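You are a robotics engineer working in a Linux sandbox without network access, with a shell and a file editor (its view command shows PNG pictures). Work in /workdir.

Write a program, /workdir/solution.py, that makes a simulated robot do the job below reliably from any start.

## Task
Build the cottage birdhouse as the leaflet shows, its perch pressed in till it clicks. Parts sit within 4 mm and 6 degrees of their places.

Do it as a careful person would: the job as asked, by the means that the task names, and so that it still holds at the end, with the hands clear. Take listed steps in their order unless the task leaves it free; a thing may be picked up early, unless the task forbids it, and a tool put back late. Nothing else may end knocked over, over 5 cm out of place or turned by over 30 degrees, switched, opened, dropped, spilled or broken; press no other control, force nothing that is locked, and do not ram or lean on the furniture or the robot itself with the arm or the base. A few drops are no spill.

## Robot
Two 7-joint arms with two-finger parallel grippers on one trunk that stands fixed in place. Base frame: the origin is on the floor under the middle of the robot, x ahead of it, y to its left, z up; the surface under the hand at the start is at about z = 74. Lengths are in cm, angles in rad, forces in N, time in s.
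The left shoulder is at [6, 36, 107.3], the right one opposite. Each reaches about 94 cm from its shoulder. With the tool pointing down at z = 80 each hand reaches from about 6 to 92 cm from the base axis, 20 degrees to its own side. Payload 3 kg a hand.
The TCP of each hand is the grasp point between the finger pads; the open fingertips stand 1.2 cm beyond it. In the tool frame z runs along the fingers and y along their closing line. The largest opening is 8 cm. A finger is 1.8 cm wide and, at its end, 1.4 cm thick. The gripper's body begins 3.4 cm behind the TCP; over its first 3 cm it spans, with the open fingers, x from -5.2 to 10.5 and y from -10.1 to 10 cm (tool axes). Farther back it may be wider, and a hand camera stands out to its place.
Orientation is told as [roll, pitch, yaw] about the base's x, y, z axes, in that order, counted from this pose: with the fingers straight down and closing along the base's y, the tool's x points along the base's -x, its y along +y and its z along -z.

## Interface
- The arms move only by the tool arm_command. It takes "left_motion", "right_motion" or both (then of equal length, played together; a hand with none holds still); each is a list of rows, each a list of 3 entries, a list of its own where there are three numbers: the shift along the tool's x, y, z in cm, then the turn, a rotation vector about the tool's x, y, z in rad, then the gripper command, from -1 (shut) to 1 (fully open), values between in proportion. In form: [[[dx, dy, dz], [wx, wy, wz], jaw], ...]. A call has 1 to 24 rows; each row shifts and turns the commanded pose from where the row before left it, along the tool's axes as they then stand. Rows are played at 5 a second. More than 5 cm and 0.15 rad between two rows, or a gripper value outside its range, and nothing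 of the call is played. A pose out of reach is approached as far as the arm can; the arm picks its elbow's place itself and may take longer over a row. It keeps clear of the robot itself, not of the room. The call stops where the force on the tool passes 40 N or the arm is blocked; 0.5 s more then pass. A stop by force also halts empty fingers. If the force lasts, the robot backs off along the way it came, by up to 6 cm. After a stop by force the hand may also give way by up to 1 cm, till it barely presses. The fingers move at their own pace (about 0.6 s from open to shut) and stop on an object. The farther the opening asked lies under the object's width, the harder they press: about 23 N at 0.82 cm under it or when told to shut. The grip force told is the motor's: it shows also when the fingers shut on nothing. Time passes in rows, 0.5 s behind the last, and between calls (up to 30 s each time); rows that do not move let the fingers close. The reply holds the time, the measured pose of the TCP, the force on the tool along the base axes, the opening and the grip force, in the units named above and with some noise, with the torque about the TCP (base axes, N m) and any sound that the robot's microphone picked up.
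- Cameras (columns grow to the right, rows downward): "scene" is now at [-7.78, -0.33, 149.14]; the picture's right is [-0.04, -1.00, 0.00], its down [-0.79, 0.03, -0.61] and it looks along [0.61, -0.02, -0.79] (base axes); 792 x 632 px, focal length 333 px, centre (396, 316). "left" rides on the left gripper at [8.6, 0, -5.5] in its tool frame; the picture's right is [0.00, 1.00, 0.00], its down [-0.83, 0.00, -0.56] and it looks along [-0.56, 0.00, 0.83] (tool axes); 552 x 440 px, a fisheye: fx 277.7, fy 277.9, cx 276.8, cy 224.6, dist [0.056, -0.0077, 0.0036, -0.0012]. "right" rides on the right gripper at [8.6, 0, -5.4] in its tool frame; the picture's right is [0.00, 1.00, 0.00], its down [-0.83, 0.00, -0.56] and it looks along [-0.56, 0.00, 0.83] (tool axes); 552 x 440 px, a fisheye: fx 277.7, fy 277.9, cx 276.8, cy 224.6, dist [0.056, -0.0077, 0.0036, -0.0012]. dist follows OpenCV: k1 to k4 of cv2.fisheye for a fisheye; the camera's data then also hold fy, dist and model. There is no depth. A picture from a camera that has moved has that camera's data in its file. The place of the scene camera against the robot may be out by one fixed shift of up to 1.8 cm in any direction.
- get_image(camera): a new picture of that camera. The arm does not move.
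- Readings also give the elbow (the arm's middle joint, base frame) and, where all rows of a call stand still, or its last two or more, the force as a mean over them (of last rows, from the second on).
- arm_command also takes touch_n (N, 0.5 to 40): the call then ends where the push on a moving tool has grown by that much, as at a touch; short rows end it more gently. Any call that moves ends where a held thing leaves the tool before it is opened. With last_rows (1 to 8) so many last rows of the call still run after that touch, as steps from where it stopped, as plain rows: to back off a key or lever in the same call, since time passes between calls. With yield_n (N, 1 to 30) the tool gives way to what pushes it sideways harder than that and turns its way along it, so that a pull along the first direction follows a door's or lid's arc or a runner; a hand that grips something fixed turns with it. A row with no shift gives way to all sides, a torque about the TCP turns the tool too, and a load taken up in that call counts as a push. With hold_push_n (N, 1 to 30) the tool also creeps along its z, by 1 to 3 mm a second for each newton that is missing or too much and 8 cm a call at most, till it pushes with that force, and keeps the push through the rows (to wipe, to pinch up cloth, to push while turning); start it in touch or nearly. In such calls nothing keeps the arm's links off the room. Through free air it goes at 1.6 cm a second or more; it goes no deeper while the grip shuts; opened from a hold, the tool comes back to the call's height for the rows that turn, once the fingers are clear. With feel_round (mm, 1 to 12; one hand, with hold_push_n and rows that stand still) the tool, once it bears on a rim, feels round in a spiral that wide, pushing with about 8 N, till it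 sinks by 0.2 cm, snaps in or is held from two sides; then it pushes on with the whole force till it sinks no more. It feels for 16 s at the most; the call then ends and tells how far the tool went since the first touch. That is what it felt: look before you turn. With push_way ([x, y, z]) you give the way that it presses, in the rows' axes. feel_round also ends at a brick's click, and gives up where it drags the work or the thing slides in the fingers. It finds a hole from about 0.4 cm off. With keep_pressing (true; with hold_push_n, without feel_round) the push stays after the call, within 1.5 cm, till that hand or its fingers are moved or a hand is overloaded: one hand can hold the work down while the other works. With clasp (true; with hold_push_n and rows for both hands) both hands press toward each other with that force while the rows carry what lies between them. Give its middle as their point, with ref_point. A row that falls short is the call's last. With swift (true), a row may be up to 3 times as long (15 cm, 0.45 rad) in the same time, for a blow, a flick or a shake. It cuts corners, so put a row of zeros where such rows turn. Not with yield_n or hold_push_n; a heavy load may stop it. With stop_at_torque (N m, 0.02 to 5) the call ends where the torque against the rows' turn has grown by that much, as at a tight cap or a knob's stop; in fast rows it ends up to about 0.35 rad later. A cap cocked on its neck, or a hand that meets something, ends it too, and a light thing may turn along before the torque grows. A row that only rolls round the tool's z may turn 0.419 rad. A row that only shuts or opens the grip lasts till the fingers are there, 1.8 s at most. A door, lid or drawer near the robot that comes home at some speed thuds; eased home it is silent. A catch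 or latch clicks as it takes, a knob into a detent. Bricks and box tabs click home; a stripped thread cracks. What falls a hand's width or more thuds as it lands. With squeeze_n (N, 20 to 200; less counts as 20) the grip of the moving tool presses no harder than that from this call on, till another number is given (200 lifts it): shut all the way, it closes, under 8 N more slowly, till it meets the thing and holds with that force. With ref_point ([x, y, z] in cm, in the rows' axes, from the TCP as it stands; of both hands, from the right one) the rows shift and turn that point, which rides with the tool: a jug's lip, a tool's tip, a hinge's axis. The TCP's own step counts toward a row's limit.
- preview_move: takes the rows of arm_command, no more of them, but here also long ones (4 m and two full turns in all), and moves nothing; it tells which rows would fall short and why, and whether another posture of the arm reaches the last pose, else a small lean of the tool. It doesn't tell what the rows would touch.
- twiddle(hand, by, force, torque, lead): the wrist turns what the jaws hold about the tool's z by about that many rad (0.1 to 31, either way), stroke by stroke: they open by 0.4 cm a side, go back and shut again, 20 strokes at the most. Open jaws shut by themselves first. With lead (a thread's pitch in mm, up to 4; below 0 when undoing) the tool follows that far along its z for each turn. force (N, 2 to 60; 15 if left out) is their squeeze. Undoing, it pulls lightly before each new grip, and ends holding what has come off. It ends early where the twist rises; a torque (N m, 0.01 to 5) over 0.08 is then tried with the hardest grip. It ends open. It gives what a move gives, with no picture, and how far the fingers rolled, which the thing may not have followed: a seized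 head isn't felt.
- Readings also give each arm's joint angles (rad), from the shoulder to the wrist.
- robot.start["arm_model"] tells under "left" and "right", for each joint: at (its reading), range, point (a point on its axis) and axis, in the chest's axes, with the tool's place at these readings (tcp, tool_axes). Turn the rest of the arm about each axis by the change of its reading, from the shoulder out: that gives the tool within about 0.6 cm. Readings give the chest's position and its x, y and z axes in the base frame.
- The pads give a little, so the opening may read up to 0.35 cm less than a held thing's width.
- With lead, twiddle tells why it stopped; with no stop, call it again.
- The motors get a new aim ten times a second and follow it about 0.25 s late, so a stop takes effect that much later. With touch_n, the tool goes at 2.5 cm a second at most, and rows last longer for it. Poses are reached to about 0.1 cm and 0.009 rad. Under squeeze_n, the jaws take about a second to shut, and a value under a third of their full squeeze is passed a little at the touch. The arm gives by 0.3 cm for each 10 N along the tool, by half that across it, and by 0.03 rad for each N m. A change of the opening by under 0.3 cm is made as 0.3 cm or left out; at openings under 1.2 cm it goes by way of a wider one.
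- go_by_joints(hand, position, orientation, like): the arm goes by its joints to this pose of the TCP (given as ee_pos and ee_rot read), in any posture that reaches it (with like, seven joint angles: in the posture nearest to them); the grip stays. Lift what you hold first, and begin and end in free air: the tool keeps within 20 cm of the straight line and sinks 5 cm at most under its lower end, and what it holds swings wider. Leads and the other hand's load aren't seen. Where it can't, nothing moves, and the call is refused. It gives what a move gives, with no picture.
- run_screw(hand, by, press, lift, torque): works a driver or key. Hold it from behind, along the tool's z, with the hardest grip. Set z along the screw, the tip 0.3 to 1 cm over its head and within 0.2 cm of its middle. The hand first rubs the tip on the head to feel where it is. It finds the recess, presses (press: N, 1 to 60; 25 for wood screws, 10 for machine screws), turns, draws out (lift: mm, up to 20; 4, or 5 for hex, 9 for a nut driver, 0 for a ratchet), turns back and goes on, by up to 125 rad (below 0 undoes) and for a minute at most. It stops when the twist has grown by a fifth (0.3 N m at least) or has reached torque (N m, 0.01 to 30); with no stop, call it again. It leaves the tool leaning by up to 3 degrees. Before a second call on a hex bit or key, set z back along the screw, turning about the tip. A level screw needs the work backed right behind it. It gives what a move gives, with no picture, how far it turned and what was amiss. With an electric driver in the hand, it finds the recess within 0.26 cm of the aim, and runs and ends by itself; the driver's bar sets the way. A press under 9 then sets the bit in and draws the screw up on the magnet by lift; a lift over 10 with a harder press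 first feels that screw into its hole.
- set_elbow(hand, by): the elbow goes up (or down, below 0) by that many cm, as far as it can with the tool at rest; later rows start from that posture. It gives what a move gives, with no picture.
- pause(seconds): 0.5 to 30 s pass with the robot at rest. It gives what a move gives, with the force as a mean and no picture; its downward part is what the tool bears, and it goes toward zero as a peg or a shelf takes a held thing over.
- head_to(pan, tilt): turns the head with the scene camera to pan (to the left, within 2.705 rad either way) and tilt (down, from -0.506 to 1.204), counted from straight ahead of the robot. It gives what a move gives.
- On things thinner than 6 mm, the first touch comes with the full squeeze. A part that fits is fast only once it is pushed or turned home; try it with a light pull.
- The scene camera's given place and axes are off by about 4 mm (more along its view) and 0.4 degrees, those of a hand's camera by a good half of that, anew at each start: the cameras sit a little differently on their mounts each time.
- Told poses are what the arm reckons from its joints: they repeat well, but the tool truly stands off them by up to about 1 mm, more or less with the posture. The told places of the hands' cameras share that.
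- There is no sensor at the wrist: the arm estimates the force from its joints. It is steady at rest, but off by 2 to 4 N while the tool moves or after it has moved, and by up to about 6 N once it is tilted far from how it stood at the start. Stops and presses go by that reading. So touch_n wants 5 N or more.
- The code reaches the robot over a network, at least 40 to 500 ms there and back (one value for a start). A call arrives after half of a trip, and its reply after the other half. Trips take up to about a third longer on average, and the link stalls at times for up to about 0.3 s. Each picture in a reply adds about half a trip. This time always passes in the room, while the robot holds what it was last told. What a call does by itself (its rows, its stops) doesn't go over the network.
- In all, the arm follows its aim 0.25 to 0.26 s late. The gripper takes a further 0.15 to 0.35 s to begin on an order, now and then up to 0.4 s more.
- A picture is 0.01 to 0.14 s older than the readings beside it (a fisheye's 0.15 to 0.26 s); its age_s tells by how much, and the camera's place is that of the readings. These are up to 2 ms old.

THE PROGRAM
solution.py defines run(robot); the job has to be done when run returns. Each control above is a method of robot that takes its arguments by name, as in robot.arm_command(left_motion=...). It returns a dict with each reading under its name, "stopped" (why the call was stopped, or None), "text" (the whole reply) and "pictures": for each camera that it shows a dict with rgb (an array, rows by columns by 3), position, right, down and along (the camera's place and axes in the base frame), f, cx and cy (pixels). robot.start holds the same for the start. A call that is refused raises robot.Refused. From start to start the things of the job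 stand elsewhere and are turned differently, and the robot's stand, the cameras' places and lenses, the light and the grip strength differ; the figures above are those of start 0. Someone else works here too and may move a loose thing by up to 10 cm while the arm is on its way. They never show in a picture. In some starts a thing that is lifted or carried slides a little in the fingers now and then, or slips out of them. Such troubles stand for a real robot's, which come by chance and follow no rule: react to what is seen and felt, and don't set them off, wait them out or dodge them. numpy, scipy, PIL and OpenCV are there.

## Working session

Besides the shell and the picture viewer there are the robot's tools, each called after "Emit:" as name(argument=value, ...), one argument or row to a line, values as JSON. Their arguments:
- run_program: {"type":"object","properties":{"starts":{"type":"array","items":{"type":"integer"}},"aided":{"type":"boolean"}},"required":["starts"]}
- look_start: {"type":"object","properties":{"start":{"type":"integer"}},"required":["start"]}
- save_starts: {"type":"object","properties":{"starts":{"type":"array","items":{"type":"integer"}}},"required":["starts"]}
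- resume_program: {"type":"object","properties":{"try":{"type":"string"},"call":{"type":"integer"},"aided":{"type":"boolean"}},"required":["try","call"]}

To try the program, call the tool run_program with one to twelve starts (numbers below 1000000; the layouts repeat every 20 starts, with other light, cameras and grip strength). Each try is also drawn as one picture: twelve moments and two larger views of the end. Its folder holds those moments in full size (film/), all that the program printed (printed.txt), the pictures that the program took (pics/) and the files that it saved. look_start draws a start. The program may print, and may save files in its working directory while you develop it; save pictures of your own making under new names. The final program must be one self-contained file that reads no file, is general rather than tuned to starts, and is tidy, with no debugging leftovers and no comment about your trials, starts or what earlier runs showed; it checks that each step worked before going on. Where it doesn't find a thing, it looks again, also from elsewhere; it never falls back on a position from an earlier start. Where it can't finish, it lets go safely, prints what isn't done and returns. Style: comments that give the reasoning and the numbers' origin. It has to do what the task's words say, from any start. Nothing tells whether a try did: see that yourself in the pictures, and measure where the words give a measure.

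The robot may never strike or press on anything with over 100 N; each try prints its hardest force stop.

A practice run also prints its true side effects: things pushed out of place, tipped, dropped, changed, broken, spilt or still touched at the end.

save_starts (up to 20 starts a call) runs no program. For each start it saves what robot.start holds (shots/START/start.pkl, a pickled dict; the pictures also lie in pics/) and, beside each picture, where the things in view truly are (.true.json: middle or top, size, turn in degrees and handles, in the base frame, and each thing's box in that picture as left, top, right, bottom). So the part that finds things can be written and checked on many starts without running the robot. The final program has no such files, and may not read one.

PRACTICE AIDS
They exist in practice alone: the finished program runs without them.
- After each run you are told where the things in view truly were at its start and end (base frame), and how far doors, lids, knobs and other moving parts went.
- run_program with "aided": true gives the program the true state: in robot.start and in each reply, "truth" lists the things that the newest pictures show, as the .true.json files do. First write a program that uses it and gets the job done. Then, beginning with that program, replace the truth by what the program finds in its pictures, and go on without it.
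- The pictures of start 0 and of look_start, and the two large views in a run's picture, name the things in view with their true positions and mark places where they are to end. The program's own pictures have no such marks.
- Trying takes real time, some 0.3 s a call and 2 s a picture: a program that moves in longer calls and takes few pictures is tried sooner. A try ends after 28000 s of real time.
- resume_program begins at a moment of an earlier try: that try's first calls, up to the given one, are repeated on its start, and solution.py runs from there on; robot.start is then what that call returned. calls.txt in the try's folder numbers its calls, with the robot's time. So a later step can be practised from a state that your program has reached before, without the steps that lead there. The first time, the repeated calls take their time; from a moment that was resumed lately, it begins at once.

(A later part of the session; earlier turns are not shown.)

```bash
cd /workdir && cat src/70_hands.py
```

```text
# ------------------------------------------------------------------------------------------------- handling things

# Where a part does not go in at the measured place, it is tried beside it, first by about the joint's play.
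NUDGES = [(0, 0), (0, 0)] + [(r * x, r * y) for r in (0.08, 0.16, 0.26) for x, y in ((0, 1), (0, -1), (1, 0), (-1, 0))]
# A way to bring a thing somewhere: its cost, the posture to set out in, the grasp, and the tool's two poses.
Plan = collections.namedtuple('Plan', 'cost home grasp pick place')


def from_above(shape, pose, grasp):
    """The tool poses for a grasp of a shape at `pose`, as far as they lean by less than 70 degrees."""
    return [tool for tool in (pose @ T @ grasp.tool for T in shape.turns) if tool[2, 2] < -0.34]


def between_pads(way, tool):
    """The direction nearest to `way` in which the hand can go without its pads brushing what stands between them."""
    return unit(way - tool[:3, 1] * (way @ tool[:3, 1]))


class Hands(Bench):
    """Picking things up, laying them down and putting them into their seats."""

    def __init__(self, robot):
        super().__init__(robot)
        self.failures = []                   # tool poses that did not work out; others are tried before them

    def options(self, arm, thing, pose, grasp, way=Z):
        """Yields (cost, tool pose) for each clear way to have the hand on a thing at `pose`, coming from `way`."""
        blocks = [other for other in self.things if other is not thing and (other is self.base or other.shape.stock)]
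        jaws = fingers(grasp.opening)
        for tool in sorted(from_above(thing.shape, pose, grasp), key=lambda T: abs(heading(T))):
            # The fingertips may all but touch the table, the base and the racks; all else is given some room.
            if carry(tool, jaws.corners)[:, 2].min() < TABLE + 0.04 or any(
                    gap(body, tool, block.shape, block.pose, least) < least
                    for block in blocks for body, least in ((jaws, 0.04), (HAND, 0.3))):
                continue
            room = min(self.room(arm, shift(*(k * between_pads(way, tool))) @ tool, grasp.opening, [thing, *blocks], 1.5)
                       for k in (0, 2.5, 7))
            costs = []
            for home in range(len(arm.homes)) if room > 0.25 else ():
                q = arm.posture(tool, home)
                if q is not None and self.arm_room(arm, q) > 1:
                    costs.append(np.sum((q - arm.homes[home]) ** 2) / 4 + (home > 0) + arm.chain.strain(q))
                    if arm.chain.strain(q) < 1:
                        break
            if costs:
                failures = sum(np.less(apart(tool, T), (2.0, 0.3)).all() for T in self.failures)
                yield min(costs) + 3 * (1.5 - room + failures), tool

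    def plan(self, arm, thing, targets, grasps, way=Z):
        """The best way to bring a thing to one of the targets, or None."""
        pairs, plans = [], []
        for grasp in grasps:
            picks = list(itertools.islice(self.options(arm, thing, thing.pose, grasp), 5))
            places = [option for target in targets if picks
                      for option in itertools.islice(self.options(arm, thing, target, grasp, way), 5)]
            pairs += [(grasp.cost + a + b, grasp, pick, place) for a, pick in picks for b, place in places]
        for cost, grasp, pick, place in sorted(pairs, key=lambda pair: pair[0])[:12]:
            for home in range(len(arm.homes)):
                q = arm.posture(pick, home)
                if q is None or any(plan.cost <= cost + 0.3 * home for plan in plans):
                    continue
                arch = arm.arch(q, pick, place, max(pick[2, 3], place[2, 3]) + 8)
                if self.arm_room(arm, q) > 1 and self.way(arm, arm.homes[home], arm.lookout, raised(pick, 7), grasp.opening):
                    # Without a direct way to the place, it can go by its lookout.
                    strain = arch.strain if arch and self.arm_room(arm, arch.joints) > 1 else 6
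                    plans.append(Plan(cost + 0.3 * home + max(strain, arm.chain.strain(q)), home, grasp, pick, place))
        return min(plans, key=lambda plan: plan.cost, default=None)

    def seize(self, arm, thing, targets, grasps, way=Z):
        """Takes hold of a thing. Its `goal` is then the pose, of the targets and their equals, that the grip is meant for."""
        if not arm.calibrated:
            self.calibrate(arm)
        for _ in range(5):
            plan = self.plan(arm, thing, targets, grasps, way)
            if plan is None:
                raise OutOfReach(f'there is no way to take the {thing.name}')
            _, home, grasp, pick, place = plan
            dbg('plan', thing.name, arm.side, round(plan.cost, 1), home, pick[:3, 3], round(heading(pick) / DEG), round(heading(place) / DEG))  #dbg
            self.park(arm, home)
            grip, expected = inv(thing.pose) @ pick, thing.pose
            self.failures.append(pick)
            self.travel(arm, shift(*(7 * between_pads(Z, pick))) @ pick, grasp.opening)
            # Only a thing that was seen just now, from straight above, and found where it should be, is reached for.
            if self.relocate(arm, thing) and np.less(apart(thing.pose, expected), (1.0, 0.15)).all():
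                break
            self.failures.pop()
        else:
            raise Trouble(f'the {thing.name} does not stay put')
        # A part that leans in its rack is gripped as if it stood straight; the pads then straighten it.
        pick = upright(thing.pose, thing.holder.pose @ thing.seat if thing.holder else levelled(thing.shape, thing.pose)) @ grip
        arm.settle(shift(*(5 * between_pads(Z, pick))) @ pick)
        if arm.glide(pick, 0.6, touch_n=8):  # the fingertips may meet the table a little early; on the thing they stop higher
            grip = grip @ inv(pick) @ arm.pose
        if apart(arm.pose, pick)[0] > 0.6:
            raise Lost(thing.holder or thing) if thing.holder is not self.base else Trouble('the fingers met something')
        arm.grip(0)
        dbg('width', thing.name, arm.reading('grip_width'), arm.reading('force'), arm.reading('grip_force'))  #dbg
        if not -0.45 < arm.opening - grasp.width < 0.25:
            arm.grip(grasp.opening)
            raise Trouble(f'the jaws missed the {thing.name}')
        self.failures.pop()
        thing.origin = thing.pose
        thing.local = thing.seat = inv(grip)
        thing.holder, thing.goal, arm.load, arm.width = arm, place @ inv(grip), thing, arm.opening

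    def fetch(self, arm, thing, targets, grasps, way=Z):
        self.seize(arm, thing, targets, grasps, way)
        arm.go(raised(arm.aim, 1.0 if thing is self.base else 2.5), 0.6)   # the racks' slots are up to 1.6 deep

    def release(self, arm, way=Z, length=6.0):
        """Opens by 5 mm a side, which disturbs no neighbour, and draws back. What it held is left on the base."""
        if arm.load:
            arm.load.put(arm.load.pose, self.base)
            arm.load = None
        arm.grip(arm.width + 1.0)
        arm.go(shift(*(length * way)) @ arm.aim, 1.5)

    def move(self, thing, targets):
        """Lays a thing down elsewhere on the table, with the nearer arm that can."""
        grasps = thing.shape.handles or thing.shape.grasps
        for arm in sorted(self.arms, key=lambda arm: -arm.sign * (thing.middle[1] - 10)):
            self.park(self.partner(arm))
            self.park(arm)
            if self.plan(arm, thing, targets, grasps):
                self.fetch(arm, thing, targets, grasps)
                self.lay_down(arm, thing.goal)
                self.relocate(arm, thing)
                return
        raise OutOfReach(f'there is no way to move the {thing.name}')

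    def lay_down(self, arm, pose):
        """Lowers the held thing to a pose on the table till it is felt to touch, and lets go of it there."""
        thing = arm.load
        self.travel(arm, raised(pose, 1.5) @ inv(thing.local))
        arm.feel(-Z, 1.6, 0.2, 7)
        arm.load = None
        thing.put(pose)
        self.release(arm)

    def follow_slide(self, view, thing):
        """Notes if a held part has slid or turned in the fingers. Its edges run close together, so that a fit catches
        on the wrong ones; it is therefore begun at every 3 mm of the way down, as far as the pads would still hold it."""
        def best(starts, spread, reaches=(6, 4, 2, 2)):
            fits = [self.measure([view], {thing: spread}, reaches)[thing] for thing.local in starts]
            return max(fits, key=lambda fit: fit[0])

        down, pads = unit(-view.tool[2, :3] * (1, 0, 1)), fingers(round(view.arm.opening - 0.6, 1))
        starts = [shift(*slide) @ thing.seat for slide in [0.3 * X, -0.3 * X, *np.outer(np.arange(-0.6, 3.1, 0.3), down)]]
        starts = [thing.seat] + [T for T in starts if gap(pads, np.eye(4), thing.shape, T, 1) < 0]
        kept, slid = best(starts[:1], HELD), best(starts, SLID)
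        # One picture tells depth poorly, so by chance alone a freer fit finds more of the edges. That is taken off.
        if thing.shape is FINCH:             # held at two round ends, it readily pitches by up to 8 degrees
            chance = 0.08
            turned = best([turn(thing.seat[:3, 1], angle) @ T for angle in (0, 0.1, -0.1) for T in starts], PITCHED, (9, 5, 3, 2))
        else:
            chance = 0.19
            turned = best([turn(Y, angle) @ slid[1] for angle in (0, 0.12, -0.12, 0.24, -0.24)], TURNED, (14, 9, 5, 3, 2))
        gains = [kept[0], slid[0] - chance, turned[0] - 1.7 * chance]
        _DBG['slide'] = gains, slid[1] @ inv(thing.seat), turned[1] @ inv(thing.seat)  #dbg
        np.argmax(gains) and dbg('slid', np.round(gains, 2), (slid[1] @ inv(thing.seat))[:3, 3].round(2), rotvec(turned[1] @ inv(thing.seat)).round(2))  #dbg
        thing.local = thing.seat = [thing.seat, slid[1], turned[1]][np.argmax(gains)]

    def sight(self, arm, also=()):
        """Measures the held part and the base in one picture, so that the camera's own errors cancel."""
        view, thing = arm.look(), arm.load
        self.follow_slide(view, thing)
        self.base.local = levelled(BASE, self.base.local)
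        for other in also:
            other.local = other.seat
        fits = self.measure([view], {self.base: LYING, **dict.fromkeys(also, KNOWN)}, (14, 9, 5, 3, 2))
        self.base.local = levelled(BASE, fits[self.base][1])
        fits = self.measure([view], {thing: HELD, self.base: LYING, **dict.fromkeys(also, SEATED)}, (4, 3, 2, 2))
        if max(fits[other][0] for other in (self.base, *also)) < 0.4:
            raise Lost(self.base)
        if fits[thing][0] < 0.25:
            raise Trouble(f'the {thing.name} does not sit in the fingers as it should')
        for other, (support, local) in fits.items():
            if support > 0.3 or other is self.base:
                other.local = local
        return view

    def line_up(self, arm, seat, tip, height, way, also=()):
        """Brings the held part's `tip` to `height` over where it enters. `seat` gives the part's aim in the room."""
        thing = arm.load
        for attempt in range(5):
            view = self.sight(arm, also=also)
            want, have = shift(*(height * way)) @ seat(), view.tool @ thing.local
            error = carry(want, tip) - carry(have, tip)
            askew = rotvec(want @ inv(have))
            dbg('line_up', error.round(3), askew.round(3))  #dbg
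            across = np.linalg.norm(np.cross(error, way))
            if np.linalg.norm(askew) > 0.012 and attempt < 2:
                arm.settle(want @ inv(thing.local))
                continue
            if across > 0.025 or abs(error @ way) > 0.1:
                arm.glide(shift(*error) @ arm.aim, 0.8)
            if across < 0.15:
                return
        raise Trouble(f'the {thing.name} will not line up')

    def insert(self, arm, seat, depth, hosts=()):
        """Puts the held part down into its seat, which is `depth` deep. `hosts` are the parts that take it, if not the
        base: the two posts for a wall, the roof for the finch."""
        thing = arm.load
        tip = (0, 0, thing.shape.corners[:, 2].min())

        def aim():
            if len(hosts) != 2:
                return hosts[0].pose @ inv(hosts[0].seat) @ seat if hosts else self.base.pose @ seat
            a, b = (carry(post.pose, (0, 0, POST_TOP)) for post in hosts)
            yaw = yaw_of(self.base.pose @ seat)
            return flat(*(a + b)[:2] / 2, self.base.pose[2, 3], yaw + wrap(np.arctan2(*(b - a)[1::-1]) - yaw, np.pi))

        self.travel(arm, raised(self.base.pose @ seat, depth + 3.2) @ inv(thing.local))   # it may have slid by 3 cm
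        self.sight(arm, hosts)
        arm.settle(raised(aim(), depth + 0.4) @ inv(thing.local))
        # Each push is long enough to meet the seat's floor, even if the part is 4 mm higher than it seems.
        first = min(depth, 1.6) + 0.4
        for x, y in NUDGES:
            self.line_up(arm, lambda: aim() @ shift(x, y), tip, depth + 0.4, Z, hosts)
            top = arm.aim[2, 3]
            left = arm.feel(-Z, first + 0.4, 0.12, 7) - 0.4
            if left < 0.55 and depth > first:                      # a wall has found its grooves, and goes on faster
                left = arm.feel(-Z, depth + 0.4 - first + left - 0.7, 0.4, 8)
                left = arm.feel(-Z, 0.7 + left + 0.4, 0.12, 7) - 0.4
            dbg('left', round(left, 2), arm.reading('force'))  #dbg
            if left < 0.55:
                break
            arm.go(raised(arm.aim, top - arm.aim[2, 3]), 0.5)
        else:
            raise Trouble(f'the {thing.name} does not go in')
        self.release(arm)
        dbg('rel', (inv(seat) @ thing.local)[:3, 3])  #dbg

    def check_seat(self, arm, thing, seat):
        """Looks, also from farther up, whether a part that has left the hand sits in its seat."""
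        thing.local = thing.seat = seat
        for height in (0, 5):
            arm.go(raised(arm.aim, height), 2.0, slack=1.5)
            if thing in self.locate(arm.look(), thing):
                return
        raise Lost(thing, 'is not seen in its seat')
```

```bash
cd /workdir && cat src/80_job.py
```

```text
# --------------------------------------------------------------------------------------------------------- the job

# A step of the leaflet: the hand that does it, the part, its seat on the base, and how far it goes down into that.
# From the front a held fence looks 0.5 mm farther off than it is, so it is aimed that much to the rear.
Step = collections.namedtuple('Step', 'side shape seat depth')
ENTRANCE_SEAT, ROOF_SEAT = flat(0, -2.5, 0), HOUSE @ shift(z=PEAK + ROOF_THICK)
STEPS = [Step('right', CAKE, raised(CAKE_HOLE, -WELL), WELL), Step('right', PLUG, raised(HOUSE, -WELL), WELL),
         *[Step('left', POST, socket, TENON) for socket in SOCKETS], Step('left', GABLE, flat(0, 7.5, 0), POST_TOP),
         *[Step('left', WINDOW, flat(x, 2.5, 0, 90 * DEG), POST_TOP) for x in (5.5, -5.5)],
         Step('left', ENTRANCE, ENTRANCE_SEAT, POST_TOP), Step('right', PERCH, ENTRANCE_SEAT @ BOSS, PERCH_TENON),
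         *[Step('right', FENCE, slot @ shift(0, 0.05, -SLOT_DEPTH), SLOT_DEPTH) for slot in SLOTS],
         Step('right', ROOF, ROOF_SEAT, 1.6), Step('right', FINCH, ROOF_SEAT, PEG)]
SMALL = (CAKE, PLUG, PERCH, FINCH)           # the parts that lie about loose and are easily moved out of the way
# While the perch is pressed in, the open fingers of the other hand stand behind the rear posts, at about its height. That
# hand leans away from the gable, and less so where the arm would not reach. It comes down from HOVER.
BACKINGS = [tool_at((0, 10.0, 8.5), 90 * DEG, lean * DEG) for lean in (20, 12)]
HOVER = shift(0, 1.0, 7)


class Job(Hands):
    """The steps of the leaflet."""

    clicked = False                          # whether the perch was heard to click

    def loose(self, shape):
        return [thing for thing in self.every(shape) if thing.holder is not self.base]

    def targets(self, task):
        """Where a step's part may go, and from which side. The finch goes in whichever way round suits the arm."""
        turns = ANY_TURN if task.shape is FINCH else [np.eye(4)]
        return [self.base.pose @ task.seat @ T for T in turns], -self.base.pose[:3, 1] if task.shape is PERCH else Z

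    def fits(self, thing, pose, room, spared=()):
        """Would the thing lie on the table at this pose, with that much room round it?"""
        return within(carry(pose, thing.shape.corners)[:, :2], self.table, 2.5) and all(
            gap(thing.shape, pose, other.shape, other.pose, room) >= room
            for other in self.things if other is not thing and other not in spared and other.holder not in spared)

    def backing(self, arm, strain=2.4):
        """The pose, in the base's frame, in which that arm can back the house; None if there is none."""
        for T, limit in zip(BACKINGS, (1.2, strain)):
            tool, way = self.base.pose @ T, self.way(arm, arm.homes[0], arm.lookout, self.base.pose @ HOVER @ T, 8)
            if way and way.strain < limit and arm.posture(tool) is not None and min(
                    self.room(arm, tool, 8, self.riders(self.base)), self.arm_room(arm, arm.posture(tool))) > 1.5:
                return T
        return None

    def able(self, task, thing):
        """Yields each arm that can get a step's part to its seat, the handier first, with the grasps that allow it."""
        targets, way = self.targets(task)
        for arm in sorted(self.arms, key=lambda arm: arm.side != task.side):
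            if task.shape is not PERCH or self.backing(self.partner(arm)) is not None:
                grasps = [grasp for grasp in task.shape.grasps
                          if any(any(self.options(arm, thing, target, grasp, way)) for target in targets)]
                if grasps:
                    yield arm, grasps

    def can_take(self, arm, thing, grasps):
        return any(any(self.options(arm, thing, thing.pose, grasp)) for grasp in grasps)

    def can_move(self, thing):
        return any(self.can_take(arm, thing, thing.shape.handles or thing.shape.grasps) for arm in self.arms)

    def rehearse(self, site, under):
        """Goes through the job in thought, with the base at `site` and the parts that lie `under` it gone. Returns the
        small parts to be moved first and those to be moved at their turn, or None if the hands would lack room."""
        before, everything = [(thing, thing.local, thing.holder) for thing in self.things], self.things
        first, later = list(under), []
        self.base.local, self.things = site, [thing for thing in everything if thing not in under]
        try:
            for task in STEPS:
                things = [t for t in everything if t.shape is task.shape and t.holder is not self.base]
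                thing = next((t for arm, grasps in self.able(task, things[0]) for t in things
                              if t in under or self.can_take(arm, t, grasps)), None)
                if thing is None:
                    thing = things[0]
                    if task.shape not in SMALL or not any(self.able(task, thing)):
                        _DBG['why'] = task.shape.name, any(self.able(task, things[0]))  #dbg
                        return None
                    (later if self.can_move(thing) else first).append(thing)
                thing.local, thing.holder = task.seat, self.base
                self.things += [thing] * (thing not in self.things)
            return first, later
        finally:
            self.things = everything
            for thing, local, holder in before:
                thing.local, thing.holder = local, holder

    def choose_site(self):
        """The perch goes in from the front, so the base has to face the robot, where both arms reach well: that is
        round x = 53, y = -1. Returns the site and the parts that have to be moved first."""
        here = levelled(BASE, self.base.pose)
        sites = [here] + [flat(x, y, here[2, 3], yaw * DEG) for x in range(45, 68, 2) for y in range(-25, 14, 2)
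                          for yaw in range(-180, 1, 15)]
        small = [thing for thing in self.things if thing.shape in SMALL]
        movable = [thing for thing in small if self.can_move(thing)]
        on_top = [thing for thing in small if gap(BASE, here, thing.shape, thing.pose, 0.2) < 0.2]
        ranked = []
        for site in sites:
            x, y, askew = *site[:2, 3], abs(wrap(yaw_of(site) + 90 * DEG))
            if askew < 91 * DEG and self.fits(self.base, site, 1.5, small):
                ranked.append((((x - 53) / 5) ** 2 + abs(y + 1) / 5 + askew / (15 * DEG) + (site is not here), site))
        best, cost = None, np.inf
        for price, site in sorted(ranked, key=lambda r: r[0]):
            # Moving a part aside counts as much as 10 cm off the best place. A near thing is not worth more thought.
            under = [t for t in small if gap(BASE, site, t.shape, t.pose, 1.5) < 1.5 or t in on_top]
            if price + 2 * len(under) < cost - 1 and set(under) <= set(movable):
                moves = self.rehearse(site, under)
                price += 2 * sum(map(len, moves)) if moves else np.inf
                # The base will not stand exactly there, so a site at the edge of what can be done is a poor one.
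                for x, y in itertools.product((-0.7, 0.7), repeat=2):
                    if price < cost and not self.rehearse(shift(x, y) @ site, under):
                        price += 4
                if price < cost:
                    best, cost = (site, [t for t in moves[0] if t in movable]), price
        if best is None:
            raise Trouble('there is no room for the house')
        return best

    def spots(self, thing, rest, site):
        """Yields poses in which a part would rest in nobody's way, and be easy to take with the house at `site`."""
        shape, house = thing.shape, Thing(HOUSE_SPACE, site)
        grasps = [g for g in shape.grasps if from_above(shape, rest, g)] or shape.handles
        headings = np.array([heading(tool) for grasp in grasps for tool in from_above(shape, rest, grasp)])
        centred, now = shift(*-carry(rest, shape.middle)[:2]) @ rest, yaw_of(thing.pose @ inv(rest))
        # It is best not carried far, and turned so that the hand can come with little turn of its wrist.
        places = sorted(itertools.product(range(36, 76, 3), range(-75, 76, 3), np.arange(8) * 45 * DEG),
                        key=lambda p: np.hypot(*(p[:2] - thing.middle[:2])) / 10 + abs(wrap(p[2] - now)) / 2 +
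                        min(wrap(headings + p[2]) ** 2))
        large = [other for other in self.things if other.shape not in SMALL] + [house]
        # If it can be helped, it leaves room for the hand round the other small parts, too.
        for (room, elbow_room, limit), (x, y, yaw) in itertools.product(((3.0, 8.0, 3), (2.0, 4.0, 9)), places[:2500]):
            pose, arm = flat(x, y, 0, yaw) @ centred, self.left if y > 10 else self.right
            self.things.append(house)
            good = self.fits(thing, pose, room) and self.fits(thing, pose, elbow_room, large) and any(
                cost < limit for grasp in grasps for cost, _ in self.options(arm, thing, pose, grasp))
            self.things.remove(house)
            if good:
                yield pose

    def set_aside(self, thing, site):
        """Lays a part down elsewhere, on the best of its sides that it can be tipped onto."""
        shape = thing.shape
        for rest in shape.rests + shape.falls:
            if any(from_above(shape, rest, g) for g in shape.handles or shape.grasps if from_above(shape, thing.pose, g)):
                try:
                    return self.move(thing, list(itertools.islice(self.spots(thing, rest, site), 8)))
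                except OutOfReach:
                    continue
        raise OutOfReach(f'there is no way to move the {thing.name}')

    def put_back(self, arm):
        """Sets the held thing down where it lay, or else on a free spot."""
        thing = arm.load
        grasp = Grasp(inv(thing.local), arm.width, arm.width + 1.0)
        rests = [rest for rest in thing.shape.rests + thing.shape.falls if from_above(thing.shape, rest, grasp)]
        spots = (pose for rest in rests for pose in itertools.islice(self.spots(thing, rest, self.base.pose), 40))
        for pose in itertools.chain([] if leans(thing.shape, thing.origin) else [thing.origin], spots):
            for _, tool in self.options(arm, thing, pose, grasp):
                return self.lay_down(arm, tool @ thing.local)
        raise Trouble(f'there is nowhere to put the {thing.name} down')

    def place_base(self):
        for arm in self.arms:
            self.retire(arm)
        site, blocking = self.choose_site()
        dbg('site', site[:2, 3], round(yaw_of(site) / DEG), [t.name for t in blocking])  #dbg
        for thing in blocking:
            self.set_aside(thing, site)
        for _ in range(4):
            distance, angle = apart(self.base.pose, site)
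            if distance < 0.8 and angle < 4 * DEG:
                return
            try:
                self.move(self.base, [site])
            except OutOfReach:               # the wrist can't do a half turn in one go; the base is square enough for two
                self.move(self.base, [site @ T for T in QUARTER_TURNS[1::2]])
        raise Trouble('the base does not get to its place')

    def take(self, task):
        """Picks up a part for a step, and returns the arm that holds it."""
        targets, way = self.targets(task)
        for attempt in range(4):
            for arm in self.arms:
                self.park(arm)
            # A part that has got out of its rack may be in the way, so it goes first.
            things = [thing for thing in self.loose(task.shape) if not thing.holder] or self.loose(task.shape)
            choices = []
            for arm, grasps in self.able(task, things[0]):
                for thing in things:
                    plan = self.plan(arm, thing, targets, grasps, way)
                    if plan:
                        choices.append((plan.cost + 4 * (arm.side != task.side), arm, thing, grasps))
                        break
            if choices:
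                _, arm, thing, grasps = min(choices, key=lambda choice: choice[0])
                self.fetch(arm, thing, targets, grasps, way)
                return arm
            if attempt == 3 or things[0].holder:
                raise OutOfReach(f'there is no way to take the {task.shape.name}')
            self.set_aside(things[0], self.base.pose)

    def fit(self, task):
        """Does one step of the leaflet."""
        def seat_for(pose):
            return min((task.seat @ T for T in ANY_TURN), key=lambda T: apart(self.base.pose @ T, pose)[1])

        for thing in self.loose(task.shape):                       # a part may have dropped right into its seat
            if not thing.holder and apart(thing.pose, self.base.pose @ task.seat)[0] < 0.35 and thing.pose[2, 2] > 0.995:
                thing.seat = seat_for(thing.pose)
                return thing.put(thing.pose, self.base)
        arm = next((arm for arm in self.arms if arm.load), None) or self.take(task)
        thing, seat = arm.load, seat_for(arm.load.goal)
        self.park(self.partner(arm))
        if task.shape is PERCH:
            self.press_perch(arm)
        else:
            self.insert(arm, seat, task.depth, self.every(ROOF) if task.shape is FINCH else [
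                post for post in self.every(POST) if task.depth == POST_TOP and apart(post.seat, seat)[0] < 6])
        self.check_seat(arm, thing, seat)

    def press_perch(self, arm):
        """The house slides at 8 N and the perch takes up to 25 N, so the other hand stands behind the house."""
        helper, wall = self.partner(arm), self.every(ENTRANCE)[0]
        out = -self.base.pose[:3, 1]
        self.travel(arm, shift(*(4 * out)) @ wall.pose @ BOSS @ inv(arm.load.local))
        self.sight(arm, [wall])
        backing, out = self.backing(helper, 3.6), -self.base.pose[:3, 1]
        backing = BACKINGS[-1] if backing is None else backing     # it may yet get there out of another posture
        self.travel(helper, self.base.pose @ HOVER @ backing, 8)
        try:
            helper.go(self.base.pose @ shift(0, 1.0, 0) @ backing, 0.6, touch_n=7)
            helper.go(self.base.pose @ backing, 0.3)
            clicks = arm.clicks
            self.enter_boss(arm, wall, out)
            # Steps of 2 mm add about 5 N each. The robot would stop by itself at 40 N.
            rest = arm.reading('force') @ out - 7
            for _ in range(14):
                if arm.clicks > clicks or arm.reading('force') @ out - rest > 32:
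                    break
                arm.glide(shift(*(-0.2 * out)) @ arm.aim, 0.2)
                dbg('press', arm.pose[:3, 3], arm.reading('force'), arm.reply[helper.side + '_force'], arm.opening)  #dbg
            if arm.clicks == clicks:
                arm.feel_round(-out, 30)
            self.clicked = arm.clicks > clicks
            arm.glide(shift(*((0.3 if self.clicked else 3) * out)) @ arm.pose, 0.2)
            if not self.clicked:
                raise Trouble('the perch does not click')
            self.release(arm, out, 3)
        finally:
            helper.glide(shift(*(-1.0 * out)) @ helper.aim, 0.5)
            helper.glide(helper.lifted(helper.aim, helper.aim[2, 3] + 9), 2.0)
            self.park(helper)

    def enter_boss(self, arm, wall, out):
        """Brings the perch's tenon into its hole, as far as it goes with a light push."""
        perch, start, clicks = arm.load, PERCH_TENON + 0.3, arm.clicks
        arm.settle(shift(*(start * out)) @ wall.pose @ BOSS @ inv(perch.local))
        for attempt, (x, z) in enumerate(NUDGES[1:]):
            self.line_up(arm, lambda: wall.pose @ BOSS @ shift(x, 0, z), (0, PERCH_TENON, 0), start, out, [wall])
            before = arm.aim
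            if arm.feel(-out, start + 0.3, 0.1, 7) > 0.6 and attempt % 3 == 2:
                arm.feel_round(-out, 9)
            if arm.clicks > clicks:
                return
            # The house may have slid, so the picture has to tell how far the tenon is in.
            self.base.local = self.measure([arm.look()], {self.base: LYING}, (12, 8, 5, 3, 2))[self.base][1]
            dbg('perch', (inv(wall.pose @ BOSS) @ perch.pose)[:3, 3], arm.reading('force'))  #dbg
            if (inv(wall.pose @ BOSS) @ perch.pose)[1, 3] > -0.4:
                return
            arm.glide(before, 0.4)
        arm.go(shift(*(2 * out)) @ arm.aim, 1.0)
        raise Trouble('the perch does not find its hole')

    def turn_finch(self):
        """Turns the finch on its peg till it sits across the ridge as in the leaflet."""
        finch = self.every(FINCH)[0]
        for _ in range(3):
            if finch.holder is not self.base:
                self.fit(STEPS[-1])
            if abs(yaw_of(finch.local)) < 3 * DEG:
                return
            target = upright(self.base.pose @ shift(*finch.local[:3, 3]), finch.pose)
            arm = next((arm for arm in (self.right, self.left) if self.plan(arm, finch, [target], FINCH_TWIST)), None)
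            if arm is None:
                raise OutOfReach('there is no way to turn the finch')
            self.park(self.partner(arm))
            self.seize(arm, finch, [target], FINCH_TWIST)
            goal = about(arm.aim[:3, 3], turn(Z, yaw_of(self.base.pose) - yaw_of(finch.pose))) @ arm.aim
            arch = arm.arch(arm.joints, arm.aim, goal, 0)
            try:
                for T in arch.path[1:] if arch else ():
                    arm.go(T, 2.0)
            finally:
                self.release(arm)
            self.check_seat(arm, finch, ROOF_SEAT @ turn(Z, yaw_of(finch.local)))
        raise Trouble('the finch does not turn')

    def steps(self):
        counts = collections.Counter()
        steps = [('survey', self.survey), ('base', self.place_base)]
        for task in STEPS:
            counts[task.shape] += 1
            number = str(counts[task.shape]) if sum(s.shape is task.shape for s in STEPS) > 1 else ''
            steps.append((f'{task.shape.name} {number}'.strip(), functools.partial(self.fit, task)))
        return steps + [('turn of the finch', self.turn_finch)]

    def recover(self, afresh):
        """Gets the hands off whatever they may touch, and finds what has been lost. To begin `afresh`, a part is put
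        back, and will be taken in another way; but not a wall, which might topple."""
        for arm in self.arms:
            if not arm.load and arm.jaw == -1:
                arm.grip(arm.width + 1.0)
            if arm.pose[2, 3] < TABLE + 30:
                arm.glide(arm.lifted(arm.aim, arm.aim[2, 3] + 6), 1.0, touch_n=10)
        for thing in self.things:
            if thing.lost:
                self.seek(thing)
        for arm in self.arms:
            if arm.load and afresh and arm.load.shape not in (GABLE, WINDOW, ENTRANCE):
                self.failures.append(arm.load.goal @ inv(arm.load.local))
                self.put_back(arm)

    def attempt(self, name, action, tries=7):
        """Tries a step till it has worked. Tells whether it has."""
        for k in range(tries):
            try:
                if k:
                    self.recover(k % 3 == 0)
                action()
                return True
            except Exception as error:       # whatever it is, the hands have to be brought to a safe end
                isinstance(error, (Trouble, self.robot.Refused)) or dbg(__import__('traceback').format_exc())  #dbg
                print(f'{name}: {error}')
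        return False

    def retire(self, arm):
        """Takes a hand out of the way; what it still holds goes back to where it came from."""
        if arm.load:
            self.put_back(arm)
        self.park(arm)

    def let_go(self, arm):
        """The last resort: lowers what a hand holds till it rests on something, and opens there."""
        if arm.load:
            arm.feel(-Z, arm.pose[2, 3] - TABLE, 0.5, 7)
            self.release(arm)
        self.park(arm)

    def work(self, steps):
        """Each step builds on those before it, so the work ends at the first that can't be done."""
        undone = [name for name, _ in itertools.dropwhile(lambda step: self.attempt(*step), steps)]
        for arm in self.arms:
            any(self.attempt(f'{arm.side} hand', functools.partial(end, arm), 2) for end in (self.retire, self.let_go))
        if not self.clicked and 'perch' not in undone:
            undone.append('the click of the perch')
        print('Not done: ' + ', '.join(undone) if undone else 'The birdhouse is built.')


def run(robot):
    job = Job(robot)
    job.work(job.steps())
```

```bash
cd /workdir && cat src/20_kit.py
```

```text
# -------------------------------------------------------------------------------------------------------- the kit
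# All sizes were measured in close pictures of the parts.

FRONT = turn(X, 90 * DEG)                    # a face that looks along -y, with its outline in x and z
SLOPE = np.tan(40 * DEG)                     # pitch of the gables and the roof
HALF_TURNS, QUARTER_TURNS, ANY_TURN = ([turn(Z, 2 * np.pi * k / n) for k in range(n)] for n in (2, 4, 12))

# The base, about the middle of its top. Its front, with the cake and the fences, is toward -y.
HOUSE = shift(0, 2.5, 0)                     # middle of the house and of the nest's hole
CAKE_HOLE = shift(0, -7.7, 0)
SOCKETS = [shift(x, y, 0) for y in (7.5, -2.5) for x in (5.5, -5.5)]
SLOTS = [shift(x, -8.3, 0) for x in (6.0, -6.0)]
BASE = Shape('base', [box(-10, 10, -10.3, 10.3, -BLOCK, 0)], marks=[
    (np.eye(4), rectangle(20, 20.6), 'G', 1), (HOUSE, ring(2.29, 48), 'G', -1), (CAKE_HOLE, ring(1.59, 36), 'G', -1),
    *[(T, rectangle(1.3, 1.3), 'G', -1) for T in SOCKETS], *[(T, rectangle(6.1, 0.7), 'G', -1) for T in SLOTS]],
    colour='green')
# It is too wide for the jaws, so they reach into its two round holes and hold the wood between them.
BASE.grasps = [Grasp(tool_at((0, -3.05, 0.05), yaw), 6.56, 7.9) for yaw in (0, np.pi)]

# The cake and the plug, about the middle of their feet. The fingertips stay above the depth of their holes.
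WELL = 1.4


def stub(radius):
    """A cylinder 3 cm high with chamfers of 1 mm."""
    return [np.vstack([prism(ring(radius), 0.1, 2.9), prism(ring(radius - 0.1), 0, 3)])]


CAKE = Shape('seed cake', stub(1.5), 'yellow warm', [(shift(z=3), ring(1.12), 'white', 1)], turns=ANY_TURN, spacing=0.15)
CAKE.patches = [('yellow', [prism(ring(1.5, 12), 0, 3)]), ('seed', [prism(ring(1.3, 12), 2.9, 3)])]
CAKE.grasps = [Grasp(tool_at((0, 0, 2.85), 0), 3.0, 4.6)]
PLUG = Shape('nest plug', stub(2.2), 'warm', [(shift(z=3), ring(1.92), 'R', -1)], turns=ANY_TURN)
PLUG.patches = [('cork', [prism(ring(2.2, 12), 0, 3)]), ('peat', [prism(ring(1.8, 12), 2.9, 3)])]
PLUG.grasps = [Grasp(tool_at((0, 0, 2.85), 0), 4.4, 6.0)]

# A post, about the middle of its shoulder: a core that runs on as the tenon, and four ribs with grooves between.
POST_TOP, TENON = 10.6, 1.2
POST = Shape('corner post', [box(-0.6, 0.6, -0.6, 0.6, -TENON, POST_TOP)] + [
    box(0.35 * x, 1.1 * x, 0.35 * y, 1.1 * y, 0, POST_TOP) for x in (-1, 1) for y in (-1, 1)],
    'white', colour='white', turns=QUARTER_TURNS)
POST.grasps = [Grasp(tool_at((0, 0, POST_TOP - 1.5), 0), 2.2, 3.6)]

# The walls, about the middle of their feet, with their faces toward -y and +y.
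PEAK = 16.2


def wall(half, *top):
    """A wall's plate, from half its width and the right half of its top. Its lower corners are chamfered."""
    side = [(half - 0.2, 0), (half, 0.2), *top]
    return plate(side + [(-x, z) for x, z in side], -0.3, 0.3)


GABLE_PLATE = wall(4.85, (4.85, PEAK - 4.85 * SLOPE), (0, PEAK))
GABLE = Shape('gable wall', [GABLE_PLATE], 'blue', colour='blue', turns=HALF_TURNS)
GABLE.grasps = [Grasp(tool_at((0, 0, PEAK - 2.1), 0), 0.6, 2.6)]
BOSS = shift(0, -1.2, 6.0)                   # mouth of the perch's hole, in the boss on the entrance wall
ENTRANCE = Shape('entrance wall', [GABLE_PLATE, carry(BOSS, plate(ring(1.0, 20), 0, 1.0))], ['blue', 'R'],
                 [(BOSS @ FRONT, ring(0.35, 12), 'R', -1)])
ENTRANCE.patches = [('blue', [GABLE_PLATE])]
ENTRANCE.grasps = [Grasp(T @ GABLE.grasps[0].tool, 0.6, 2.6) for T in HALF_TURNS]
WINDOW = Shape('window wall', [wall(4.35, (4.35, 11))], 'blue', colour='blue', turns=HALF_TURNS)
# Next to the taller entrance wall in the rack, the hand's body has to lie along the slope of that wall's gable.
WINDOW.grasps = [Grasp(tool_at((0, 0, 9.7), 0), 0.6, 2.6),
                 Grasp(tool_at((-2.2, 0, 10.9), 0, -40 * DEG), 0.6, 2.6, cost=2),
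                 Grasp(tool_at((2.2, 0, 10.9), 0, 40 * DEG), 0.6, 2.6, cost=4)]

# A fence, likewise. Held by its edges it faces the camera; the lean keeps the hand's body off the perch, and
# the inner finger stays 3 mm above the cake.
SLOT_DEPTH = 1.4
PICKET = np.array([(-0.525, 1.8), (0.525, 1.8), (0.525, 5.1), (0, 5.7), (-0.525, 5.1)])
FENCE = Shape('picket fence', [plate(PICKET + (x, 0), -0.3, 0.3) for x in (-2.475, -0.825, 0.825, 2.475)] + [
    np.vstack([box(-3, 3, -0.3, 0.3, 0.1, 1.85), box(-3, 3, -0.2, 0.2, 0, 0.1)])], 'white', colour='white',
    turns=HALF_TURNS, extras=[box(-2.9, 2.9, -0.15, 0.15, 3.8, 4.5)], spacing=0.2)
FENCE.grasps = [Grasp(tool_at((0, 0, 4.8), 90 * DEG, -lean * DEG), 6.0, 7.2, cost=abs(lean - 20) / 5)
                for lean in (20, 28)]

# The perch, about the middle of its shoulder, with the tenon toward +y. It is eight-sided, and both its ends are
# chamfered. The hand has to lean back from the wall so that its camera clears the gable; the pads' lowest corners then
# come to 0.12 above the table.
PERCH_HALF, PERCH_TENON = 0.6, 0.8
PERCH = Shape('perch', [np.vstack([plate(ring(r, n), y0 + a, y1 - b), plate(ring(r - a - b, n), y0, y1)])
                        for r, n, y0, y1, a, b in ((0.65, 8, -3.8, 0, 0.16, 0), (0.35, 16, -0.1, PERCH_TENON, 0, 0.15))],
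              'R warm dark', colour='wood', spacing=0.15)
PERCH.grasps = [Grasp(tool_at((0, -2.4, 1.0), -90 * DEG, 45 * DEG), 1.2, 2.8)]
PERCH.handles = [Grasp(tool_at((0, -1.9, 0.78), yaw * DEG), 1.2, 2.6) for yaw in (90, -90)] + [
    Grasp(tool_at((0, -1.5, 0.78), yaw * DEG), 4.6, 6.2, cost=2) for yaw in (0, 180)]

# The roof, about the hole in the top of its ridge, which runs along y.
ROOF_HIGH, ROOF_THICK = 10.0, 2.65           # from the ridge's top to the eaves, and to the top of the hollow under it
RIDGE = box(-0.9, 0.9, -7.5, 7.5, -2.45, 0)
SLABS = [plate([(0, -ROOF_THICK), (8.45 * s, -ROOF_HIGH), (8.9 * s, -9.45), (0, -1.7)], -7.5, 7.5) for s in (-1, 1)]
ROOF = Shape('roof', [RIDGE, *SLABS], ['white', 'red', 'red'], [(np.eye(4), ring(0.35, 12), 'G', -1)], turns=HALF_TURNS)
ROOF.patches = [('red', SLABS), ('white', [RIDGE])]
ROOF.grasps = [Grasp(tool_at((0, 0, -0.6), 90 * DEG), 1.8, 3.4)]

# The finch, about the foot of its collar, with its head toward +x and its peg toward -z.
PEG = 1.3
FINCH_BODY = [ellipsoid((0, 0, 1.85), (1.78, 1.04, 1.22)), ellipsoid((1.35, 0, 3.35), (0.82, 0.82, 0.82)),
              ellipsoid((-2.05, 0, 2.65), (1.0, 0.45, 0.36))]
FINCH = Shape('finch', FINCH_BODY + [prism(ring(0.7, 16), 0, 0.8), prism(ring(0.3, 12), -PEG, 0.1)],
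              ['yellow unblue'] * 3 + ['R unblue'] * 2, spacing=0.15)
FINCH.patches = [('yellow', FINCH_BODY)]
# It lies on a flank and is held from head to tail, at its longest: the jaws squeeze it out if they are 5 mm off that.
# A hand that leans toward its back by 45 degrees has it upright when it leans the other way.
ON_FLANK = [turn(X, roll * DEG) for roll in (90, -90)]
FINCH.grasps = [Grasp(shift(-0.35, 0, 2.45) @ inv(T) @ tool_at((0, -0.2 * side, 0.7), -90 * side * DEG, 45 * DEG), 4.75, 6.4)
                for T, side in zip(ON_FLANK, (1, -1))]
# If it has come to rest on breast and peg, it is held by its flanks, and the hand halves that tilt.
ON_BREAST = turn(Y, 63 * DEG)
FINCH.grasps.append(Grasp(tool_at((0, 0, 1.95), 0, -32 * DEG), 1.8, 3.4))
# Just to move it, it may also be held from peg to back.
FINCH.handles = [Grasp(shift(*point) @ inv(T) @ tool_at((0, 0, 0.45), (yaw + half) * DEG), width, width + 1.6, cost)
                 for half in (0, 180) for point, turns, yaw, width, cost in (
                     ((-0.35, 0, 2.45), ON_FLANK, 90, 4.75, 0), ((-0.1, 0, 1.4), ON_FLANK, 0, 5.4, 2),
                     ((-0.2, 0, 2.1), [ON_BREAST], 0, 1.8, 0)) for T in turns]
# Once it stands on the ridge it is turned from above, by its flanks.
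FINCH_TWIST = [Grasp(tool_at((0, 0, 2.3), yaw), 1.8, 3.4) for yaw in (0, np.pi)]

# The room that the finished house takes up, in the base's frame.
HOUSE_SPACE = Shape('house', [BASE.corners, box(-9, 9, -9, 10, 0, 19)])

FINCH.rests = [raised(T, TABLE + 0.9) for T in ON_FLANK] + [raised(ON_BREAST, TABLE + 1.1)]
BASE.mistakes = QUARTER_TURNS[1:]
FINCH.mistakes = [about((0, 0, 1.85), turn(axis, np.pi)) for axis in (X, Y, Z)]
PERCH.mistakes = [about((0, y, 0), turn(Z, np.pi)) for y in (-1.2, -1.5, -1.8)] + [shift(y=0.6), shift(y=-0.6)]
CAKE.mistakes = PLUG.mistakes = [about((0, 0, 1.5), turn(Y, np.pi))]
POST.mistakes = [about((0, 0, POST_TOP / 2), turn(Y, np.pi))]
for part, tumbles in ((CAKE, (2 * Y, 4 * Y)), (PLUG, (2 * Y, 4 * Y)), (POST, (2 * Y, 4 * Y)), (FENCE, (2 * X, 2 * Y)),
                      (WINDOW, (2 * X, 2 * Y, 4 * Y)), (GABLE, (2 * X, 2 * Y)), (ENTRANCE, (-2 * X, 2 * X, 2 * Y, -2 * Y))):
    part.falls = [part.resting(turn(axis, 45 * DEG)) for axis in tumbles]


def rack(name, outline, stock):
    """A wooden rack, about its middle on the table, with the (shape, pose) of each part that stands in it."""
    block = box(*outline, 0, BLOCK)
    shape = Shape(name, [block], marks=[(shift(z=BLOCK), np.array(outline)[[[0, 2], [1, 2], [1, 3], [0, 3]]], 'R', 1)])
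    shape.patches = [('rack', [block]), (stock[0][0].patches[0][0], [carry(T, part.corners) for part, T in stock])]
    shape.stock = stock
    return shape


POST_RACK = rack('rack of the posts', (-2.5, 2.5, -11.5, 11.5), [(POST, shift(0, y, 2.1)) for y in (-8.7, -2.9, 2.9, 8.7)])
WALL_RACK = rack('rack of the walls', (-6.1, 6.1, -11.5, 11.5), [
    (part, shift(0, y, 0.8)) for part, y in ((WINDOW, -9), (WINDOW, -3), (ENTRANCE, 3), (GABLE, 9))])
FENCE_RACK = rack('rack of the fences', (-4.15, 10.7, -4.75, 4.75), [(FENCE, shift(0, y, 0.6)) for y in (-2.6, 2.6)])

FENCE_RACK.mistakes = HALF_TURNS[1:]

# The leaflet faces the robot and leans back from its foot by 30 degrees. The table stands square to the robot.
LEAFLET = Shape('leaflet', [prism([(0, 0), (15, 0), (15, 27), (0, 0.5)], -21, 21)[:, [2, 0, 1]]], colour='white')
LEAFLET.yaws = np.array([-100, -90, -80]) * DEG
TABLE_SIZE = (72, 126)

# The hand, in the tool's frame (z along the fingers): body, the box on one side, camera and its stalk, wrist.
HAND_SOLIDS = [np.vstack([box(-1.9, 1.9, -10.1, 10.1, -11.2, -3.4), box(-3.2, 3.2, -3.2, 3.2, -11.2, -9.0)]),
               box(-5.2, -2.5, -1.8, 1.8, -8.5, -4.8),
               plate([(7.4, -6.7), (9.7, -5.2), (11.4, -7.3), (9.2, -8.9)], -1.5, 1.5),
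               plate([(2.5, -9.4), (8.5, -7.0), (8.5, -8.2), (2.5, -10.6)], -0.6, 0.6),
               prism(ring(5.0, 12), -26, -11.2)]
HAND, PALM = Shape('hand', HAND_SOLIDS), Shape('palm', HAND_SOLIDS[:1])


@functools.lru_cache(maxsize=None)
def fingers(opening):
    """Each finger is a straight end with the pad, and a root that slants outward."""
    end = box(-0.9, 0.9, 0, 1.4, -1.0, 1.2)
    root = np.vstack([box(-0.95, 0.95, 0.7, 1.5, -1.0, -0.9), box(-1.05, 1.05, 1.0, 2.65, -3.5, -3.0)])
    return Shape('fingers', [(s + [0, opening / 2, 0]) * [1, side, 1] for side in (-1, 1) for s in (end, root)])


def handles(shape, points, yaws, width, back):
    """Ways to hold a shape only to move it: at each point from all round the closing line, as far as the hand's body
    clears it. The TCP stays `back` short of the point, which keeps the fingertips off what the shape lies on."""
    tools = [tool_at(point, yaw * DEG, lean * DEG) @ shift(z=-back)
             for point in points for yaw in yaws for lean in range(-180, 180, 45)]
    return [Grasp(T, width, min(width + 1.6, 7.4)) for T in tools if gap(HAND, T, shape, np.eye(4), 1) > 0.3]


# A hand that leans by 45 degrees, first one way and then the other, gives a thing a quarter turn. Its fingertips then
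# reach 1.5 below the TCP.
CAKE.handles = CAKE.grasps + handles(CAKE, [(0, 0, 1.5)], [0], 3.0, 0.3)
PLUG.handles = PLUG.grasps + handles(PLUG, [(0, 0, 1.5)], [0], 4.4, 0.3)
POST.handles = handles(POST, [(0, 0, z) for z in (POST_TOP - 2, 6, 2)], [0], 2.2, 0.75)
FENCE.handles = FENCE.grasps + handles(FENCE, [(0, 0, 3.0)], [90], 6.0, 1.8) + handles(FENCE, [(0, 0, 3.0)], [90], 6.0, 1.0)
for part, half, eaves, yaws in ((WINDOW, 4.35, 11, [0]), (GABLE, 4.85, 12, [0]), (ENTRANCE, 4.85, 12, [0, 180])):
    rim = [(side * (half - 1.4), 0, z) for side in (-1, 1) for z in (eaves - 1.4, eaves / 2, 1.4)]
    part.handles = part.grasps + handles(part, rim, yaws, 0.6, 0)
```

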